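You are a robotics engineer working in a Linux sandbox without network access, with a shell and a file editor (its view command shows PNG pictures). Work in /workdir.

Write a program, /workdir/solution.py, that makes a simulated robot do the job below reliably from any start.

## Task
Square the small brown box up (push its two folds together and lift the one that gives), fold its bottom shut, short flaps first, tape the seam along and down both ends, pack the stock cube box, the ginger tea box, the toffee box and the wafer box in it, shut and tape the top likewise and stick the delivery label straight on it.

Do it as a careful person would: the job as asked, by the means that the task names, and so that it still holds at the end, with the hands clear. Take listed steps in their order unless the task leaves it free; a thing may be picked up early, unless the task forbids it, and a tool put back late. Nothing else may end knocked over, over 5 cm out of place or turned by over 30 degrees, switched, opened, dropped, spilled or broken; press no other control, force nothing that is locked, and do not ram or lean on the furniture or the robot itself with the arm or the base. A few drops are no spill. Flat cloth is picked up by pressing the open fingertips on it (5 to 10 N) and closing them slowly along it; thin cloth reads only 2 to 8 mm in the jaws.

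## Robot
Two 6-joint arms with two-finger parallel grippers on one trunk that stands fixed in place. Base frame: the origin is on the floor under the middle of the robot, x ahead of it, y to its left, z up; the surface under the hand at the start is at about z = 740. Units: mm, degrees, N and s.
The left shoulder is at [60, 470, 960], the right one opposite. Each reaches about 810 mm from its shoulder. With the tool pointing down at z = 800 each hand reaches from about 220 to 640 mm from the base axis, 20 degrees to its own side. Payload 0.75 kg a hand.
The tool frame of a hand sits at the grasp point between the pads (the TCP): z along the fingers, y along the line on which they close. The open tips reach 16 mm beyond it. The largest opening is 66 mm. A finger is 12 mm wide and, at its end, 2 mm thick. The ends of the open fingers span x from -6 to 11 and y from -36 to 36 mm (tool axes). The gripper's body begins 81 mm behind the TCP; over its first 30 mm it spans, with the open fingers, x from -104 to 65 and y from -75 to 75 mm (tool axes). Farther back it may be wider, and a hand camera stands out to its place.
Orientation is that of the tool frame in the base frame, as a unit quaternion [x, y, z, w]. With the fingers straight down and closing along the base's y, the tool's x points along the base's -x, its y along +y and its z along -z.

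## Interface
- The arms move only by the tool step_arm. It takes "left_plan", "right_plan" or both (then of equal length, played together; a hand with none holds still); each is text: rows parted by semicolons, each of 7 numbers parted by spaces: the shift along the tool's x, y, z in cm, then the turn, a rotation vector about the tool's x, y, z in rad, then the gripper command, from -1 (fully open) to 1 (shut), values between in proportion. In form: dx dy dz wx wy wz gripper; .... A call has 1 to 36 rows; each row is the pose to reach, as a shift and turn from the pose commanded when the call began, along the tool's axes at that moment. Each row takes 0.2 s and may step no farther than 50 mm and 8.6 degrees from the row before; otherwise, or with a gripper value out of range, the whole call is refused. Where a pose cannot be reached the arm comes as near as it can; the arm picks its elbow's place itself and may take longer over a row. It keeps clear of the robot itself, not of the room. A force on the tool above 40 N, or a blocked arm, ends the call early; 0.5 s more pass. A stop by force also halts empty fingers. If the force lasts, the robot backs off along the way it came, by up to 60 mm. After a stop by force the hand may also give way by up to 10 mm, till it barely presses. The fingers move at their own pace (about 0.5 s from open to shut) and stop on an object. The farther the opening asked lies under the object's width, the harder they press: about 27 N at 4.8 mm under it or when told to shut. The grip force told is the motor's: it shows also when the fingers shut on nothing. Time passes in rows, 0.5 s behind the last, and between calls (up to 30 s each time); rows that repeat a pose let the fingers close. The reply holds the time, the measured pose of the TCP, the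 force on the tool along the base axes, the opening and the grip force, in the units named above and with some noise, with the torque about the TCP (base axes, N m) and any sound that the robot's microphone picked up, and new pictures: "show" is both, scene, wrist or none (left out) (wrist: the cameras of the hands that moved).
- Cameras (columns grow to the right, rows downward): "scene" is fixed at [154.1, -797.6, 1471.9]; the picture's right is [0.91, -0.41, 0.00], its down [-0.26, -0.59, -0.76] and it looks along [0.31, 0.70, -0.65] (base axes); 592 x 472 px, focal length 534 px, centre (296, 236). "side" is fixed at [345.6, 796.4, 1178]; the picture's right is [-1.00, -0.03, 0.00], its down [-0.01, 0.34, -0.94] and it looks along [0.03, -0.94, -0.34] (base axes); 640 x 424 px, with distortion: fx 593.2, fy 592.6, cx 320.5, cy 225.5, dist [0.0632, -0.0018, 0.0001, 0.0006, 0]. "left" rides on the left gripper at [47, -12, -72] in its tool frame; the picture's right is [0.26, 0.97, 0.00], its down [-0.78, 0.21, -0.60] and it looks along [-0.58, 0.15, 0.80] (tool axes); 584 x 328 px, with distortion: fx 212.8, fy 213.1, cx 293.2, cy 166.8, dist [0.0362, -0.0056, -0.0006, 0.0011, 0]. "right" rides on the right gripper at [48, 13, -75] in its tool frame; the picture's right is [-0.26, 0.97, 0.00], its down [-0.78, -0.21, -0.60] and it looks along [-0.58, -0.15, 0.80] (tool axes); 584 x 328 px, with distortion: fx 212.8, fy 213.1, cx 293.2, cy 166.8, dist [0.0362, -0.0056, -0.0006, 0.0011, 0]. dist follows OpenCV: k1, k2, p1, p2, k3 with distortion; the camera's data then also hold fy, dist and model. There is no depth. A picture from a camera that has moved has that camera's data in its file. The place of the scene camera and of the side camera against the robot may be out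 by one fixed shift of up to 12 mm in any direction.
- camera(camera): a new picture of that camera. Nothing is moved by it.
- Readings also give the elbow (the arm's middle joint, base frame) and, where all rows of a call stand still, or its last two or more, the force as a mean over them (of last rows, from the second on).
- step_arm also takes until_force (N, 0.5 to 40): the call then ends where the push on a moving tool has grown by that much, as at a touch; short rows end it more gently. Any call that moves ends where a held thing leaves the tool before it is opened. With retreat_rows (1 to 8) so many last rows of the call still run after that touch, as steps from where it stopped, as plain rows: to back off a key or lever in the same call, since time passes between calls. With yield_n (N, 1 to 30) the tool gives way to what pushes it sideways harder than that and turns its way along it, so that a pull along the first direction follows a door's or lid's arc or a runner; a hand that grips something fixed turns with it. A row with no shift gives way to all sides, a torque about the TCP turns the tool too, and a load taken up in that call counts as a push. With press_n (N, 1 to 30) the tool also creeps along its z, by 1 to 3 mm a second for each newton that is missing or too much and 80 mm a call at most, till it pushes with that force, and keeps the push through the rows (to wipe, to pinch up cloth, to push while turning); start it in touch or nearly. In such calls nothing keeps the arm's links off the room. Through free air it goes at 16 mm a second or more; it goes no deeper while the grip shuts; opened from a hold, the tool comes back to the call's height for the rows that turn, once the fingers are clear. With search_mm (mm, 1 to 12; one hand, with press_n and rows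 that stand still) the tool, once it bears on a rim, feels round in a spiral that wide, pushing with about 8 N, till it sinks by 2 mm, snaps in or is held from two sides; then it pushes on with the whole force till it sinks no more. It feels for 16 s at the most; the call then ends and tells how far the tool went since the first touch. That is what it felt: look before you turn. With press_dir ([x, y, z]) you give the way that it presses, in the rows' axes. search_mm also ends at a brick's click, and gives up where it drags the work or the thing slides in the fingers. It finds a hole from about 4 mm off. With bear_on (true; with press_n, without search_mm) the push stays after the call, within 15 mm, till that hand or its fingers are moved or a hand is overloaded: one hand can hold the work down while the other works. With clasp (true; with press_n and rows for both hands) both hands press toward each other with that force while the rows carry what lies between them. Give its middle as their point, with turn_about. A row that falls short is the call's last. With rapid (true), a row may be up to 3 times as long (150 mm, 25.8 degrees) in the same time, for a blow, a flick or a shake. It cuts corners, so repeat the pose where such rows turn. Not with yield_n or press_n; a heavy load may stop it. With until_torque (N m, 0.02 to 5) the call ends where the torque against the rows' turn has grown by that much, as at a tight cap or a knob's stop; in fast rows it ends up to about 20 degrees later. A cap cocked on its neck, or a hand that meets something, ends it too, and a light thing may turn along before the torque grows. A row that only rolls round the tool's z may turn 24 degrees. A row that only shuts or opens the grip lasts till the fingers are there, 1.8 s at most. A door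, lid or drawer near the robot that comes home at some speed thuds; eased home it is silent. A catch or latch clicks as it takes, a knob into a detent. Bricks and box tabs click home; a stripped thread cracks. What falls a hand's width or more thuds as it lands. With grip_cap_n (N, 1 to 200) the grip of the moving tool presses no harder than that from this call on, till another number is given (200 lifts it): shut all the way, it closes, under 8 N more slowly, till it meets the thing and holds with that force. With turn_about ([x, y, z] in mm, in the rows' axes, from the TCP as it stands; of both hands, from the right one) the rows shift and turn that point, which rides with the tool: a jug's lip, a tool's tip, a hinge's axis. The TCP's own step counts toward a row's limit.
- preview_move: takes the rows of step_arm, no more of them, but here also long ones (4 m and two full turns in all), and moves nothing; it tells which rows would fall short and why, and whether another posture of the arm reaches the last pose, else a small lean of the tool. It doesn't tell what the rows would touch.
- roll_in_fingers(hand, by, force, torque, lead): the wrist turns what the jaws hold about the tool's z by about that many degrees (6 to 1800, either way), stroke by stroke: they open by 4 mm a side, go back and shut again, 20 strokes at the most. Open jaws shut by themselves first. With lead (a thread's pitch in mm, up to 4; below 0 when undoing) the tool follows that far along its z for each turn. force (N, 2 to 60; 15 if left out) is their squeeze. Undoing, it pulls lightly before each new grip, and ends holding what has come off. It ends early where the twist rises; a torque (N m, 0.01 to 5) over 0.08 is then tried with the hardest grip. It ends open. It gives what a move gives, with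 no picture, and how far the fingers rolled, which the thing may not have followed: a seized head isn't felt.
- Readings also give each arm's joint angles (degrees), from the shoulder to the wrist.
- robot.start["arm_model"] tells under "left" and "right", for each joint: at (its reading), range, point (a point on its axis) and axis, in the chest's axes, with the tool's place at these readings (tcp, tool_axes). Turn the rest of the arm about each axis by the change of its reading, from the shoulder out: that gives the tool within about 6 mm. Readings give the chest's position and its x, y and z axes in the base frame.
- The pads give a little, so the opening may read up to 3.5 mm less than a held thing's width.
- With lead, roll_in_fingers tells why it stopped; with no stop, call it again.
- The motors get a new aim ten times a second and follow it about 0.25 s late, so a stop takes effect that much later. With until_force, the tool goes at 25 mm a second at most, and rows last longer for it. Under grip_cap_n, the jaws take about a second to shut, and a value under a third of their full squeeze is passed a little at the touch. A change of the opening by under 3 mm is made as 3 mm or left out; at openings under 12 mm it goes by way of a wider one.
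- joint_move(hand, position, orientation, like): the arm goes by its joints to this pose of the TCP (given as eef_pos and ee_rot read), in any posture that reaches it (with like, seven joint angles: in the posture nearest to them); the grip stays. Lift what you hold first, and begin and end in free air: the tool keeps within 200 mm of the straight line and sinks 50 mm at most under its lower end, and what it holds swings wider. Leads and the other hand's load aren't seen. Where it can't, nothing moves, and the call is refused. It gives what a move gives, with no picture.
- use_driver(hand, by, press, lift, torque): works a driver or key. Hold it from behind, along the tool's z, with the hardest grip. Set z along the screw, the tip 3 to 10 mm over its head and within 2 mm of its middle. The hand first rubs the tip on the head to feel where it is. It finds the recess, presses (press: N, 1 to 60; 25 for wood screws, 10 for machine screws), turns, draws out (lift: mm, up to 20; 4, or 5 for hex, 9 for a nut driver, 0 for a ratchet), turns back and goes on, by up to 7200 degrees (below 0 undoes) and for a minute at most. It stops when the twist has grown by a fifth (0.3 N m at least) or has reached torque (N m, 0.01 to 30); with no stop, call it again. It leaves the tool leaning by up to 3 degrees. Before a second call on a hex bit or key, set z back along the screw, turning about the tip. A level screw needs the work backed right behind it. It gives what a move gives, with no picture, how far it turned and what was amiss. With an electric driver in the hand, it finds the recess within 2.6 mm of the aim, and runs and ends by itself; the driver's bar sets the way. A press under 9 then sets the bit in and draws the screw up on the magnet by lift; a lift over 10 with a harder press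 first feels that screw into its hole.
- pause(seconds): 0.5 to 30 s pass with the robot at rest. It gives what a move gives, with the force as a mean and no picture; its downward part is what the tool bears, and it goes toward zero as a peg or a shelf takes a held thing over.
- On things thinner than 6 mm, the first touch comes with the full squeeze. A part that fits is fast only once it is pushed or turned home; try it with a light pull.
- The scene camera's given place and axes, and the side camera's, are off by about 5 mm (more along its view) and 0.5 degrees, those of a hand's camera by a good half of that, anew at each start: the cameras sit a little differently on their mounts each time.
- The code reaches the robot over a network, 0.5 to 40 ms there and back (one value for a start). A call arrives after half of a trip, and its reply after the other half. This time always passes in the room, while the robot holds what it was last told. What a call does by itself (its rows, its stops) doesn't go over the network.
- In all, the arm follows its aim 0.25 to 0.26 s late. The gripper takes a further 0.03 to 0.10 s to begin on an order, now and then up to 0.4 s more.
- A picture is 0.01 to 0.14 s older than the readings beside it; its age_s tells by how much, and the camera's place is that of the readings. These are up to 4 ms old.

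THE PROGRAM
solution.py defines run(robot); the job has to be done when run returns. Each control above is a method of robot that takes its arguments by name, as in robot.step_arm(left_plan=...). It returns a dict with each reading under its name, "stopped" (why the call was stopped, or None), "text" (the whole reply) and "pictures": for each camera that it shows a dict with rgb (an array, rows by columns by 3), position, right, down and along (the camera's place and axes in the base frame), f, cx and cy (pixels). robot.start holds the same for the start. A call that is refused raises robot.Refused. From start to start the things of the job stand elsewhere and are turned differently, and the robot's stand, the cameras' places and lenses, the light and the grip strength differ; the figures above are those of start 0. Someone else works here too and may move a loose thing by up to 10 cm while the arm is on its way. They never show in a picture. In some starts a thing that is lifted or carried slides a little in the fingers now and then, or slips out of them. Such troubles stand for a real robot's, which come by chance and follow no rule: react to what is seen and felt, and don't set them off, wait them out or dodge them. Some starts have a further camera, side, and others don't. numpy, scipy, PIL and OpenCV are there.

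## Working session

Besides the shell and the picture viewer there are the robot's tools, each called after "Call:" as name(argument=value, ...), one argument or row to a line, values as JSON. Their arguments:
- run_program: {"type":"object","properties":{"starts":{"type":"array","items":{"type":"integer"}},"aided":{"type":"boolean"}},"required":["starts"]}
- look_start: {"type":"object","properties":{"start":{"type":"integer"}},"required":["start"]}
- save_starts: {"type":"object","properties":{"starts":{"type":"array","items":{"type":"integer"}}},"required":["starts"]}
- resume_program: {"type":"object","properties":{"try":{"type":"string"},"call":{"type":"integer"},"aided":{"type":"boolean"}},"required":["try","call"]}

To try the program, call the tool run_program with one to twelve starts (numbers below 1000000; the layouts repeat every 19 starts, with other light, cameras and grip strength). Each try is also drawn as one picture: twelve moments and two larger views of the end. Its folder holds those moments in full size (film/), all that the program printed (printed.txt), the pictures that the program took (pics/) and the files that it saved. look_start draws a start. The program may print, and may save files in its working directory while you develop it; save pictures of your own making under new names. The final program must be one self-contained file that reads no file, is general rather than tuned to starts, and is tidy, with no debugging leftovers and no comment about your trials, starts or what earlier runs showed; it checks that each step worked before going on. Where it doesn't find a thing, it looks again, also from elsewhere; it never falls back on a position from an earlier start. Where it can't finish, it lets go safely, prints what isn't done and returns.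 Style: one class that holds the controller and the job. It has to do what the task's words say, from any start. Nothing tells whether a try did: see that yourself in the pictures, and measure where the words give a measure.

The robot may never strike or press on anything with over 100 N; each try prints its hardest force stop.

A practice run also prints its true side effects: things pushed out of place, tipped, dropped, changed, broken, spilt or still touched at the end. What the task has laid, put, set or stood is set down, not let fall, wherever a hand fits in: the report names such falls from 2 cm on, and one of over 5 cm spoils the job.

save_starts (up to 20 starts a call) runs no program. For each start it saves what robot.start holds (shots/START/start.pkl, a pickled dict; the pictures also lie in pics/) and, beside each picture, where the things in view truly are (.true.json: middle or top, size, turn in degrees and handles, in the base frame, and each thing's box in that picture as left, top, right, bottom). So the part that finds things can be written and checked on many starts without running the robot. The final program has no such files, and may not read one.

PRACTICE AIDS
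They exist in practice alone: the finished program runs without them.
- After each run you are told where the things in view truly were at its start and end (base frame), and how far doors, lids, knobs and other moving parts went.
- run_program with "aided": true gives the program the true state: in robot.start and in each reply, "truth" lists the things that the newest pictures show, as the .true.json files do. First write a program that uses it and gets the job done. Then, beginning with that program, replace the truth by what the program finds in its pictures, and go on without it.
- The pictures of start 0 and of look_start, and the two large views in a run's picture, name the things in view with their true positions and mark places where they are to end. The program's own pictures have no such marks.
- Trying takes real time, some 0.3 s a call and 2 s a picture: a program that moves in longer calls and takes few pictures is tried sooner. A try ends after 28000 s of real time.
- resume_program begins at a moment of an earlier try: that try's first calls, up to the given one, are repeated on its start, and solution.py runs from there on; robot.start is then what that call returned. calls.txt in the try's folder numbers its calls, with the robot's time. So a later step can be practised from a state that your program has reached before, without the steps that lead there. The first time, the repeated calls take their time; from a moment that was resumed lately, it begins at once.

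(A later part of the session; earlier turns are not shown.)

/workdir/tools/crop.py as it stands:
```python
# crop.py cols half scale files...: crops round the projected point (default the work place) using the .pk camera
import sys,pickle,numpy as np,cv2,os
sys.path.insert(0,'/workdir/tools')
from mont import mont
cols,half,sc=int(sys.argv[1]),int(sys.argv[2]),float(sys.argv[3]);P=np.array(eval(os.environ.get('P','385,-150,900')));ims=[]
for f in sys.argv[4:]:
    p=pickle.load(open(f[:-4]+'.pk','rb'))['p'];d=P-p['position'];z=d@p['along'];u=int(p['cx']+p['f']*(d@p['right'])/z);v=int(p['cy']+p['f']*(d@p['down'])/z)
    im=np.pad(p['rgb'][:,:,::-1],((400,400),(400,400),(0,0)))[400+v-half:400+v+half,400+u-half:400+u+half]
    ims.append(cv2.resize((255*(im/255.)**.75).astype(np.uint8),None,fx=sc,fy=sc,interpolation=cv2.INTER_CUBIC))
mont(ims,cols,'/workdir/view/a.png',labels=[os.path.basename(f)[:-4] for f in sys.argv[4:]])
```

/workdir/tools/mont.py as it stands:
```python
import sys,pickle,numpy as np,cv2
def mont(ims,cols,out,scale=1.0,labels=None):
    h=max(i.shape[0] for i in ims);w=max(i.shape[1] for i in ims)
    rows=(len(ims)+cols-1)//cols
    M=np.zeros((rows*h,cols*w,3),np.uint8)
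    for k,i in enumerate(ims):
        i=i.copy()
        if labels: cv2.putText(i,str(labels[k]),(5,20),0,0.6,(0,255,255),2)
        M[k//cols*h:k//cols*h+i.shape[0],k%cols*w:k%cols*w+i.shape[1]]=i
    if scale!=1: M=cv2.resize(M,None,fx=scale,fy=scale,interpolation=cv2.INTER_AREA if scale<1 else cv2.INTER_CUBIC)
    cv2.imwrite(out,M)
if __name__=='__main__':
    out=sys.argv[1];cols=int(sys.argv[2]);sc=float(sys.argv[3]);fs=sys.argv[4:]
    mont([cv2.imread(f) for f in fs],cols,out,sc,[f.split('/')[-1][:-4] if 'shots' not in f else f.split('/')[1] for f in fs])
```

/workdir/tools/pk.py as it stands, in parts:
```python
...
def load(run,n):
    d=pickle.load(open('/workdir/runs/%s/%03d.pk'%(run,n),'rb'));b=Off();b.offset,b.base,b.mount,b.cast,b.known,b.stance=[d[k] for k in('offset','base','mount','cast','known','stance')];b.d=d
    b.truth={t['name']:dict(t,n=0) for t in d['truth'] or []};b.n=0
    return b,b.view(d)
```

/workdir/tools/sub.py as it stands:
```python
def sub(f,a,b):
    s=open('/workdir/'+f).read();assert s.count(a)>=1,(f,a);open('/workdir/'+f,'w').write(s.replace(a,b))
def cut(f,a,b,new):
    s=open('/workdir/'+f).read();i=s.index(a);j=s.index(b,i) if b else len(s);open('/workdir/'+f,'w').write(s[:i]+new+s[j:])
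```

```bash
cd /workdir; ./lg 046_start10 112 130 | cut -c1-200; echo; ./lg 046_start1 120 180 'travel|see/fit'| cut -c1-180; echo;  ./lg 046_start4 126 150 'travel|see/fit'| cut -c1-180; grep -h "square/move" runs/046_start{1,10}/log.txt | grep -E " (R|L) " | cut -d'|' -f2-4 | sed -n '1,3p;10,12p'
```

```text
fit 113 tape/see/fit:1035 [ 425.8 -494. 2.9] hits [85] of [99] doubt 0.4
SAW tape gun [426 -494 3] error [3 3 0]
fit 116 tape/take/see/fit:1035 [ 426.6 -494.2 3.2] hits [132] of [135] doubt 0.1
SAW tape gun [427 -494 3] error [4 3 0]
118 tape/take:1131 | R [387 -517 809] e[0 -2 2] F[2 0 2] w43.8
119 tape/take/settle:1132 | R [386 -515 805] e[-1 -1 -2] F[0 0 1] w43.8
fit 120 tape/take/confirm:1133 [ 427.1 -494.5 3.3] hits [127] of [181] doubt 0.1
121 tape/take:1134 | R [385 -515 764] e[-2 0 -2] F[0 0 1] w43.8
122 tape/take/jaws:1135 | R [386 -515 763] e[-1 -1 -2] F[-1 -2 3] w21.7 | red t [423 -499 769] y4 t0
> 122 stopped in row 1 (right hand): the force on the tool passed its limit at 40 N (the readings are from after the stop); the commanded pose is now the measured one
TROUBLE 122 shut and tape its bottom Trouble('a move ended early: stopped in row 1 (right hand): the force on the tool passed its limit at 40 N (the readings are from after the stop); the commanded po

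120 tape/take:1134 | R [410 -555 765] e[-2 0 0] F[0 0 2] w43.7
121 tape/take/jaws:1135 | R [411 -555 765] e[-1 0 -1] F[0 1 1] w21.8
fit 122 tape/gun_in_hand:1452 [0.9 5. 1.9] hits [47] of [114] doubt 0.2
123 tape:1455 | R [442 -603 896] e[-2 -2 -3] F[0 0 -7] w21.8 | red t [475 -566 894] y36 t50
fit 127 tape/gun_in_hand:1458 [0.9 5.1 0.9] hits [41] of [83] doubt 0.3
128 tape/roll:1444 | R [527 -152 1034] e[0 0 -9] F[5 1 -4] w21.8 | red t [546 -156 992] y-36 t88 phi 86 roller [133 4 -18]
129 tape/roll:1444 | R [505 -152 1037] e[5 -4 -6] F[10 0 -4] w22.4 | red t [526 -156 996] y-19 t88 phi 81 roller [125 1 -17]
130 tape/roll:1444 | R [505 -152 1087] e[5 -4 -9] F[4 0 -8] w22.4 | red t [526 -155 1046] y-18 t89 phi 82 roller [124 2 33]
> 130 heard: rip
131 tape/roll:1444 | R [436 -138 1119] e[0 0 9] F[4 1 4] w25.7 | red t [465 -142 1081] y-11 t88 phi 70 roller [91 6 65]
> 131 heard: rip
132 tape:1467 | L [427 -77 934] e[2 -4 25] F[2 -2 13] w65.8
> 132 heard: rip
133 tape/roll:1444 | R [236 -106 1095] e[2 0 1] F[4 3 -1] w24.2 | red t [275 -113 1070] y-10 t86 phi 48 roller [-45 5 66]
> 133 heard: rip, rip, rip
134 tape/roll:1444 | R [145 -90 1025] e[0 2 9] F[-1 2 8] w26.5 | red t [188 -99 1023] y-11 t83 phi 18 roller [-72 5 66]
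> 134 heard: snap, rip, rip
135 tape:1472 | R [100 -84 1051] e[0 1 -4] F[0 0 -8] w22.9 | red t [139 -97 1026] y-15 t88
> 135 heard: rip
136 tape:1473 | L [439 9 1008] e[1 1 -6] F[6 -6 0] w65.8
> 137 heard: snap
140 tape/put_back/put:1145 | R [412 -563 791] e[-2 -2 -1] F[4 0 -5] w21.8 | red t [448 -523 794] y27 t12
141 tape/put_back/put/settle:1146 | R [413 -562 791] e[-1 0 0] F[1 -1 -5] w21.8
142 tape/put_back/put:1147 | R [412 -556 765] e[-1 -2 0] F[0 0 0] w21.8 | red t [446 -516 770] y27 t1
143 tape/put_back/put/jaws:1149 | R [412 -556 765] e[0 -2 0] F[0 0 2] w43.9
144 tape/put_back/put:1150 | R [411 -554 872] e[-1 0 -3] F[-1 1 -3] w43.9
MARK 4 call 144
SAW inverted [376 -135 -8 0 116 138 87 134] error [1 -2 0]
150 turn_over:1322 | L [393 -33 846] e[0 2 0] F[-3 4 3] | R [361 -238 843] e[-1 -1 -2] F[-2 0 2] w65.8
151 turn_over/settle:1323 | L [393 -35 845] e[0 0 -1] F[-3 4 2] | R [362 -237 843] e[0 0 -1] F[-2 0 2] w65.8
152 turn_over:1325 | L [401 -41 845] e[10 7 -1] F[-4 20 5] | R [369 -231 843] e[5 -8 -2] F[-6 -16 5] w65.8 | btf 1 | small [395 -56 866] y171 t90
153 turn_over:1325 | L [401 -90 955] e[13 8 -8] F[4 8 -3] | R [391 -282 958] e[4 -9 -5] F[5 -11 -5] w65.8 | ftf 0 | small [387 -104 934] y-4 t91
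154 turn_over:1325 | L [376 -139 826] e[9 9 -12] F[-5 17 2] | R [374 -329 840] e[4 -7 0] F[-1 -11 2] | small [379 -154 801] y-1 t88
155 turn_over:1325 | L [377 -141 816] e[9 7 -1] F[-7 22 7] | R [375 -332 823] e[5 -9 4] F[-4 -12 12] w65.8 | small [380 -156 792] y-1 t90
156 turn_over:1325 | L [367 -94 835] e[0 1 -7] F[3 -4 -3] | R [369 -375 843] e[-1 -1 -2] F[-1 0 -2] w65.8
SAW upright [377 -231 -2 0 4 8 -2 23] error [-1 1 -1]
MARK 5 call 158
161 bend_long_flaps:1349 | L [382 -132 977] e[2 1 -1] F[-4 6 -1] w65.8 | R [373 -329 976] e[-1 0 -3] F[0 0 -3] w65.8 | btf -25 ftf -21 | small [380 -152 792] y-1 t90
SAW upright [378 -231 -2 0 1 -40 -2 35] error [-1 -2 -1]
SAW stock cube box [304 82 11 0] error [4 -1 0]
168 lift_goods/take:1131 | R [294 79 807] e[0 -1 -2] F[0 0 1] w65.8
169 lift_goods/take/settle:1132 | R [295 78 803] e[1 -2 -6] F[1 2 1] w65.8
fit 170 lift_goods/take/confirm:1133 [303.4 81.4 10.9 0. ] hits [68] of [85] doubt 0.3
171 lift_goods/take:1134 | R [302 80 767] e[2 -1 0] F[-3 -6 2] w65.8
172 lift_goods/take/jaws:1135 | R [302 81 766] e[3 0 -1] F[-1 -2 2] w45.2
173 lift_goods:1174 | R [287 79 870] e[-1 0 -7] F[0 0 -4] w45.2 | stock [284 82 858] y11 t1
TROUBLE 173 pack the stock cube box Trouble('the right hand cannot get at its work') ['pack:1371', 'put:1144', 'reach:863']

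fit 128 tape/gun_in_hand:1458 [ 0.5 0.3 -1.8] hits [42] of [76] doubt 0.3
129 tape/roll:1444 | R [525 -159 1039] e[2 1 -6] F[1 0 -2] w21.8 | red t [537 -176 996] y-4 t90 phi 86 roller [131 -6 -15]
130 tape/roll:1444 | R [502 -158 1039] e[7 -4 -6] F[11 1 -4] w21.8 | red t [516 -176 997] y-3 t91 phi 83 roller [117 -9 -15]
131 tape/roll:1444 | R [501 -157 1088] e[5 -2 -10] F[4 0 -8] w21.8 | red t [515 -175 1046] y-3 t91 phi 82 roller [118 -8 33]
> 131 heard: rip
132 tape/roll:1444 | R [432 -144 1119] e[1 -1 7] F[5 1 3] w21.8 | red t [444 -161 1076] y-13 t90 phi 86 roller [37 -7 65]
> 132 heard: rip, rip, rip
133 tape:1467 | L [426 -85 936] e[3 -3 27] F[5 -3 17]
134 tape/roll:1444 | R [233 -107 1105] e[2 0 8] F[3 3 3] w21.8 | red t [263 -128 1076] y-12 t89 phi 57 roller [-72 -6 65]
> 134 heard: rip, rip, rip, rip, rip
135 tape/roll:1444 | R [142 -91 1014] e[1 0 -3] F[0 0 -2] w21.8 | ftf -1 | small [394 -81 866] y174 t90 | red t [176 -116 999] y-20 t85 phi 42 roller [-124 -10 2]
> 135 heard: rip, rip
136 tape/roll:1444 | R [163 -94 1024] e[1 1 -6] F[-1 1 -9] w21.8 | red t [194 -120 1003] y-22 t84 phi 50 roller [-125 -11 -3]
137 tape/roll:1444 | R [184 -99 1036] e[0 0 -7] F[0 2 -9] w21.8 | red t [213 -124 1010] y-24 t84 phi 57 roller [-123 -11 -1]
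138 tape/roll:1444 | R [208 -104 1045] e[0 0 -7] F[0 0 -7] w21.8 | red t [232 -128 1012] y-28 t83 phi 66 roller [-127 -12 -3]
139 tape/roll:1444 | R [230 -106 1056] e[-4 2 -1] F[-4 -3 -2] w21.8 | red t [249 -129 1019] y-33 t84 phi 74 roller [-131 -10 4]
140 tape:1472 | R [188 -98 1089] e[0 1 -8] F[0 -1 -4] w21.8 | red t [207 -121 1052] y-35 t83
> 140 heard: snap
141 tape:1473 | L [437 -2 1008] e[0 -1 -6] F[6 -4 0]
145 tape/put_back/put:1145 | R [381 -511 799] e[-1 -1 -1] F[3 -1 -5] w21.8 | red t [419 -498 800] y1 t12
146 tape/put_back/put/settle:1146 | R [381 -510 798] e[-1 1 -2] F[3 -2 -5] w21.8
147 tape/put_back/put:1147 | R [383 -506 765] e[-1 -2 0] F[0 0 -2] w21.8 | red t [420 -492 771] y1 t2
148 tape/put_back/put/jaws:1149 | R [383 -506 765] e[-2 -1 -1] F[0 -1 0] w43.7 | red t [419 -493 769] y1 t0
149 tape/put_back/put:1150 | R [383 -504 872] e[-2 1 -3] F[0 0 -4] w43.7
MARK 4 call 149
 L [340 1 753] e[-3 0 1] F[-4 8 6] w0.0 | R [472 -346 764] e[-0 -3 2] F[-0 -2 6] w65.8 |
 R [464 -324 765] e[3 -5 2] F[6 -3 -0] w66.0 | | toffe [429 62 756] y164 t0
 R [459 -319 835] e[6 -18 -1] F[4 -12 -1] w66.0 | lw 5
 L [341 -23 753] e[-1 0 2] F[-5 8 7] w0.0 | R [481 -365 765] e[-0 -1 3] F[-0 -1 6] w66.1 | 
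 R [476 -343 765] e[3 -5 2] F[6 -2 0] w66.1 | | small [369 -141 746] y-72 t2
 R [473 -337 834] e[6 -18 -2] F[4 -10 -1] w66.1 | | small [368 -140 766] y-72 t9
```

```bash
cd /workdir && grep -hE "heard|fk" runs/036_start14/printed.txt | tail -16 | cut -c1-125;  grep -hE "heard|fk" runs/037_start14/printed.txt | cut -c1-125; ls runs/046_start1/*.pk | tail -8 | xargs -n1 basename | tr '\n' ' '; ls runs/046_start4/*.pk | tail -9 | xargs -n1 basename| tr '\n' ' '; grep -E "^(121|131) " runs/046_start1/calls.txt | cut -c1-200; python3 - <<'E'
exec(open('/workdir/tools/sub.py').read())
sub('tools/crop.py',"f[:-4]+'.pk'","f.rsplit('.',1)[0]+'.pk'")
sub('tools/crop.py',"os.path.basename(f)[:-4]","f.split('start')[-1].rsplit('.',1)[0]")
E
python3 - <<'E'
import pickle,glob
for r in ('046_start1','046_start4'):
    print([(f[-6:-3],pickle.load(open(f,'rb'))['where'][:12]) for f in sorted(glob.glob('/workdir/runs/%s/*.pk'%r))[-9:]])
E
```

```text
  > 94 heard: rip, rip
94 (0, 62, 80) fk[ 1. 5. 69.] phi 80 roller [-4. 0. 65.] t=218 | R [ 382 -137 1118] e[-1 0 7] F[4 1 4] w21.8 | bbf 90 btf 1 b
  > 95 heard: rip, rip, rip
95 (-60, 62, 65) fk[-55. 5. 69.] phi 63 roller [-56. 0. 66.] t=222 | R [ 277 -132 1110] e[0 0 6] F[4 1 4] w21.8 | bbf 90 btf 
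  > 96 heard: rip, rip
96 (-105, 62, 45) fk[-101. 7. 69.] phi 43 roller [-101. 2. 66.] t=226 | R [ 174 -127 1082] e[-1 2 4] F[3 3 1] w21.8 | bbf 90 
98 (-126, 62, 40) fk[-129. 4. 58.] phi 41 roller [-130. 0. 53.] t=228 | R [ 139 -125 1065] e[-2 2 -2] F[ 1 0 -2] w21.8 | bbf 
99 (-114, 40, 40) fk[-124. 4. 32.] phi 43 roller [-126. 1. 25.] t=230 | R [ 149 -126 1042] e[-4 2 -3] F[-4 -1 -1] w21.8 | bbf
  > 100 heard: rip
100 (-114, -15, 40) fk[-123. 2. -21.] phi 43 roller [-125. -2. -29.] t=232 | R [ 149 -128 989] e[-3 -1 -2] F[-5 0 -1] w22.1 |
102 (-114, -15, 48) fk[-122. 5. -19.] phi 51 roller [-127. 1. -27.] t=234 | R [ 169 -127 1003] e[-5 2 -2] F[-7 0 -6] w22.1 | 
103 (-114, -15, 56) fk[-125. 8. -16.] phi 59 roller [-133. 2. -23.] t=236 | R [ 188 -127 1018] e[-7 2 1] F[-7 0 -4] w22.1 | b
104 (-114, -15, 64) fk[-128. 9. -15.] phi 67 roller [-135. 4. -20.] t=237 | R [ 210 -127 1028] e[-9 3 1] F[-10 -3 3] w22.1 | 
105 (-114, -15, 72) fk[-129. 12. -11.] phi 75 roller [-137. 6. -15.] t=239 | R [ 234 -126 1037] e[-10 5 5] F[-13 -3 5] w22.1 
107 (-150, -15, 72) fk[-153. 2. -20.] phi 74 roller [-159. 1. -25.] t=241 | R [ 208 -129 1027] e[-1 1 -5] F[ 4 2 -5] w21.8 | 
109 (-150, 20, 72) fk[-155. 1. 13.] phi 75 roller [-163. -1. 7.] t=243 | R [ 207 -129 1060] e[-2 0 -7] F[ 1 1 -7] w21.8 | bbf
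  > 97 heard: rip
97 (-114, 12, 40) fk[-122. 4. 4.] phi 44 roller [-127. -0. -5.] t=230 | R [ 150 -127 1014] e[-2 1 -3] F[-5 0 0] w22.1 | bbf 9
  > 98 heard: snap
98 (-114, 10, 48) fk[-122. 3. 2.] phi 51 roller [-126. -1. -6.] t=232 | R [ 170 -128 1025] e[-3 1 -6] F[-1 2 -8] w22.1 | bbf 
100 (-114, 10, 56) fk[-126. 5. 4.] phi 60 roller [-131. 0. -3.] t=233 | R [ 190 -128 1040] e[-6 1 -3] F[-6 -1 -2] w22.1 | bbf
102 (-114, 10, 64) fk[-129. 10. 9.] phi 68 roller [-137. 4. 3.] t=235 | R [ 212 -126 1053] e[-8 4 1] F[-10 -2 2] w22.1 | bbf 
104 (-114, 10, 72) fk[-130. 10. 13.] phi 78 roller [-144. 4. 8.] t=236 | R [ 236 -128 1061] e[-8 4 4] F[-10 -2 4] w22.4 | bbf
106 (-150, 10, 72) fk[-153. 2. 4.] phi 77 roller [-168. -1. -3.] t=238 | R [ 208 -129 1051] e[-1 1 -6] F[ 4 3 -3] w22.4 | bbf
108 (-160, 40, 72) fk[-164. 1. 34.] phi 77 roller [-178. -1. 28.] t=240 | R [ 197 -129 1081] e[-1 1 -6] F[ 2 1 -7] w22.4 | bb
122.pk 127.pk 146.pk 158.pk 163.pk 166.pk 170.pk 174.pk 128.pk 151.pk 163.pk 168.pk 170.pk 174.pk 188.pk 192.pk 196.pk 121 346.1 s step_arm
131 379.4 s step_arm
[('119', 'seal/tape/ta'), ('122', 'seal/tape/gu'), ('127', 'seal/tape/gu'), ('146', 'turn_over/se'), ('158', 'turn_over/se'), ('163', 'pack/bend_lo'), ('166', 'pack/lift_go'), ('170', 'pack/lift_go'), ('174', '_run_module_')]
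[('128', 'seal/tape/gu'), ('151', 'turn_over/se'), ('163', 'turn_over/se'), ('168', 'pack/bend_lo'), ('170', 'pack/shift_g'), ('174', 'pack/shift_g'), ('188', 'pack/lift_go'), ('192', 'pack/lift_go'), ('196', '_run_module_')]
```

```bash
cd /workdir && wc -l src/*.py dev/dev.py
```

```text
  205 src/a_geom.py
   39 src/b_box.py
   97 src/b_see.py
   85 src/b_things.py
  163 src/b_ways.py
  289 src/c_ctrl.py
  109 src/d_look.py
  126 src/e_find.py
  100 src/f_carry.py
  358 src/g_job.py
    4 src/z_run.py
  116 dev/dev.py
 1691 total
```

```bash
cd /workdir && cat src/a_geom.py src/b_box.py
```

```text
"""Squares a flat carton, tapes its bottom, packs four small boxes, tapes its top and labels it.

Lengths are in mm, angles in degrees (joint angles in radians), poses are 4 x 4 matrices.
"""
import itertools
import math
import re
from functools import partial

import cv2
import numpy as np
from scipy.ndimage import map_coordinates
from scipy.spatial.transform import Rotation

EX, EY, UP = np.eye(3)
TABLE = 740.0


# ------------------------------------------------------------------ geometry

def unit(v):
    return np.asarray(v, float) / np.linalg.norm(v, axis=-1, keepdims=True)


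def sin(deg):
    return np.sin(np.radians(deg))


def cos(deg):
    return np.cos(np.radians(deg))


def heading(v):
    return math.degrees(math.atan2(v[1], v[0]))


def wrap(deg, period=360):
    return (deg + period / 2) % period - period / 2


def rot(axis, deg):
    return cv2.Rodrigues(unit(axis) * math.radians(deg))[0]


def rotvec(R):
    return Rotation.from_matrix(R).as_rotvec()


def pose(p=(0, 0, 0), R=np.eye(3)):
    T = np.eye(4)
    T[:3, :3], T[:3, 3] = R, p
    return T


def inv(T):
    return pose(-T[:3, :3].T @ T[:3, 3], T[:3, :3].T)


def apply(T, points):
    return np.asarray(points, float) @ T[:3, :3].T + T[:3, 3]


def axes(z, x=None, y=None):
    """The rotation with this z axis whose x (or y) axis lies nearest to the one given."""
    z = unit(z)
    y = unit(np.cross(z, np.cross(y, z) if x is None else x))
    return np.column_stack([np.cross(y, z), y, z])


def shifted(T, d):
    return pose(T[:3, 3] + d, T[:3, :3])


def back(T, mm):
    return shifted(T, -mm * T[:3, 2])


def about(point, axis, deg):
    return pose(point, rot(axis, deg)) @ pose(-np.asarray(point, float))


def between(A, B, share):
    turn = cv2.Rodrigues(share * rotvec(A[:3, :3].T @ B[:3, :3]))[0]
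    return pose(A[:3, 3] + share * (B[:3, 3] - A[:3, 3]), A[:3, :3] @ turn)


def apart(A, B):
    """Distance and angle between two poses."""
    c = (np.sum(A[:3, :3] * B[:3, :3]) - 1) / 2
    return np.linalg.norm(A[:3, 3] - B[:3, 3]), math.degrees(math.acos(max(-1, min(1, c))))


def lean(toward, deg):
    """Straight down, then leant so as to point toward a level direction."""
    return unit(toward) * sin(deg) - UP * cos(deg)


def tip(point, R, y=0):
    """The tool pose that has the end of its fingers, or of the one that stands at y, at this point."""
    return pose(point, R) @ pose([-2.5, -y, -16])


def lying(x, z=TABLE):
    """The pose for x, y and a heading."""
    return pose([x[0], x[1], z], rot(UP, x[2]))


def block(T, low, high):
    """A solid block, as its middle pose and half sizes."""
    return T @ pose(np.add(low, high) / 2), np.abs(np.subtract(high, low)) / 2


def corners(solid):
    return apply(solid[0], np.array(list(itertools.product((-1, 1), repeat=3))) * solid[1])


def block_distance(points, solid):
    d = np.abs(apply(inv(solid[0]), points)) - solid[1]
    return np.linalg.norm(np.maximum(d, 0), axis=-1) + np.minimum(d.max(-1), 0)


def gap(solid, others):
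    """The least distance from a block to some others."""
    grid = np.array(list(itertools.product(np.linspace(-1, 1, 9), np.linspace(-1, 1, 7), (-1, 0, 1))))
    return min((block_distance(apply(solid[0], grid * solid[1]), other).min() for other in others), default=999)


# ------------------------------------------------------------------ the arms

SIDE = {'left': 1, 'right': -1}
OTHER = {'left': 'right', 'right': 'left'}
JOINT_LOW = np.radians([-172, -100, 6, -172, -102, -172])
JOINT_HIGH = np.radians([172, 67, 172, 172, 122, 172])
JOINT_AXIS = (2, 1, 1, 0, 1, 0)
JOINT_SIGN = {h: np.array([-s, 1, 1, -s, 1, -s]) for h, s in SIDE.items()}
SHOULDER = {h: np.array([60, 470 * s, 960.0]) for h, s in SIDE.items()}
LINKS = np.array([[0, 0, 0], [59.55, 0, 300], [200, 0, 0], [100, 0, 0], [199.74, 0, 0], [0, 0, 0]])
FLANGE = np.array([[0, 0, 1.0], [0, 1, 0], [-1, 0, 0]])
DOWN = axes(-UP, y=EY)
OPEN = 66.0
FINGER = np.array([(1 + x * half, y, z) for half, thick, z in ((5, 2, 16), (17, 26, -38), (20, 46, -66))
                   for x in (1, -1) for y in (0, thick)], float)
MOUNT = {'left': pose([46.8, -13.8, -75.4], axes([-.577, .154, .802], x=[.259, .966, 0])),
         'right': pose([49.6, 12.9, -75.4], axes([-.577, -.154, .802], x=[-.259, .966, 0]))}


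def chain(hand, q):
    """For joint angles (..., 6): a point on and the direction of each axis, and the tool's rotation."""
    q = np.asarray(q) * JOINT_SIGN[hand] - [0, 0, math.pi / 2, 0, 0, 0]
    R = np.broadcast_to(np.eye(3), q.shape[:-1] + (3, 3)).copy()
    p = np.broadcast_to(SHOULDER[hand], q.shape[:-1] + (3,))
    points, directions = [], []
    for j, axis in enumerate(JOINT_AXIS):
        points.append(p)
        directions.append(R[..., axis] * JOINT_SIGN[hand][j])
        a, b, c, s = (axis + 1) % 3, (axis + 2) % 3, np.cos(q[..., j, None]), np.sin(q[..., j, None])
        R[..., a], R[..., b] = c * R[..., a] + s * R[..., b], c * R[..., b] - s * R[..., a]
        p = p + R @ LINKS[j]
    return np.stack(points, -2), np.stack(directions, -2), R @ FLANGE


def forward(hand, q):
    points, _, R = chain(hand, q)
    return pose(points[5], R)


def inverse(hand, T):
    """Both elbow-up postures that put the tool at T, joint ends disregarded."""
    R = T[:3, :3] @ FLANGE.T
    wrist = T[:3, 3] - LINKS[4, 0] * R[:, 0] - SHOULDER[hand]
    upper, fore, span = np.linalg.norm(LINKS[1]), 300.0, np.linalg.norm(wrist)
    if not 20 < span < upper + fore - 1e-6:
        return []
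    crank = math.atan2(LINKS[1, 0], LINKS[1, 2])
    q0 = math.atan2(wrist[1], wrist[0])
    q1 = math.acos(wrist[2] / span) - crank - math.acos((upper ** 2 + span ** 2 - fore ** 2) / (2 * upper * span))
    q2 = math.pi + crank - math.acos((upper ** 2 + fore ** 2 - span ** 2) / (2 * upper * fore))
    M = (rot(UP, math.degrees(q0)) @ rot(EY, math.degrees(q1 + q2) - 90)).T @ R
    return [JOINT_SIGN[hand] * [q0, q1, q2, math.atan2(s * M[1, 0], -s * M[2, 0]),
                                s * math.acos(max(-1, min(1, M[0, 0]))), math.atan2(s * M[0, 1], s * M[0, 2])]
            for s in (1, -1)]


def lag(hand, q, way, load):
    """How far the soft joints rest from their aim: sag under weight, and friction against their last way."""
    points, directions, R = chain(hand, q)
    torque = np.zeros(6)
    for joints, at, weight in ((2, points[2], 10), (3, points[4], 5), (6, points[5] + R @ [-17, 0, -100], 8.4),
                               (6, points[5] + R @ load[:3], load[3])):
        torque[:joints] -= weight * np.sum(directions * np.cross(at - points, UP), 1)[:joints] / 1000
    sag = torque * [0, .15, .09, .45, .3, 0] + [0, .3, 0, 0, 0, 0]
    rub = np.array([.15, .52 + .055 * torque[1], .38, .13, .17, .13])
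    return np.radians(sag - way * rub)


def hand_balls(hand, opening):
    """Balls (x, y, z, radius in the tool frame) that cover the fingers, the gripper and its cameras."""
    finger = [(0, 2, 12, 4), (0, 4, 0, 8), (-7, 7, -15, 9), (7, 7, -15, 9), (-13, 11, -33, 12), (13, 11, -33, 12),
              (-12, 14, -55, 15), (12, 14, -55, 15), (0, 16, -72, 20)]
    balls = [(x, s * (opening / 2 + y), z, r) for x, y, z, r in finger for s in (1, -1)]
    balls += [(x, y, -92, 19) for x in (-12, 12) for y in (-58, -30, 0, 30, 58)]
    balls += [(53, -13 * SIDE[hand], -72, 14), (50, -13 * SIDE[hand], -90, 14), (-85, 0, -120, 30),
              (-45, 0, -115, 22), (0, 0, -125, 33), (0, 0, -160, 30), (0, 0, -200, 35)]
    return np.array(balls, float)


# ------------------------------------------------------------------ the box

FAR, LEFT, NEAR, RIGHT = range(4)
OVER = pose(R=rot(EY, 180))
BOX_HEIGHT = {'inverted': 866.3, 'upright': 792.5}
TOP = 53.5
BENCH, FILLING = np.array([390., -146, -6]), np.array([370., -235, 0])
CREEP = np.array([0, -10, -5])      # how the light, empty box shifts while its short flaps pull it square


def hinge(side, angle=0.0, skew=0.0):
    """An upper flap in the frame of the standing box: x inward, y along its crease, z along the flap."""
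    x, y, z = rot(UP, 90 * side) @ ([76.75, 0, 51] if side % 2 else [111.75, 0, 47])
    turn = 180 + 90 * side - (0 if side % 2 else skew)
    return pose([x + y * sin(skew), y * cos(skew), z], rot(UP, turn) @ rot(EY, angle))


def box_pose(stance, x):
    """The frame of the squared box: in its middle, x along the seam, z through the end that is worked on."""
    if stance == 'tube':
        return lying(x, TABLE + 1.75 + 76.75 * cos(x[3])) @ pose(R=axes(-EX, y=-UP))
    return lying(x, BOX_HEIGHT[stance])


def box_solids(stance, x):
    """Walls and flaps of the squared box. x: its place and heading, its skew, and how far its flaps are folded."""
    B, solids = box_pose(stance, x), []
    for side in range(4):
        half = 110 if side % 2 else 74
        wall = B @ hinge(side, 0, x[3])
        below = (51 if side % 2 else 47) * 2 + (3 if stance == 'upright' else 76)
        solids.append(block(wall, [-1.75, -half - 1, -below], [1.75, half + 1, 0]))
        solids.append(block(wall @ pose(R=rot(EY, x[4 + side])), [-1.75, -half, 0], [1.75, half, 76]))
    return solids


def footprint(x, margin=0):
    return block(lying(x), [-114 - margin, -79 - margin, 0], [114 + margin, 79 + margin, 60])
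```

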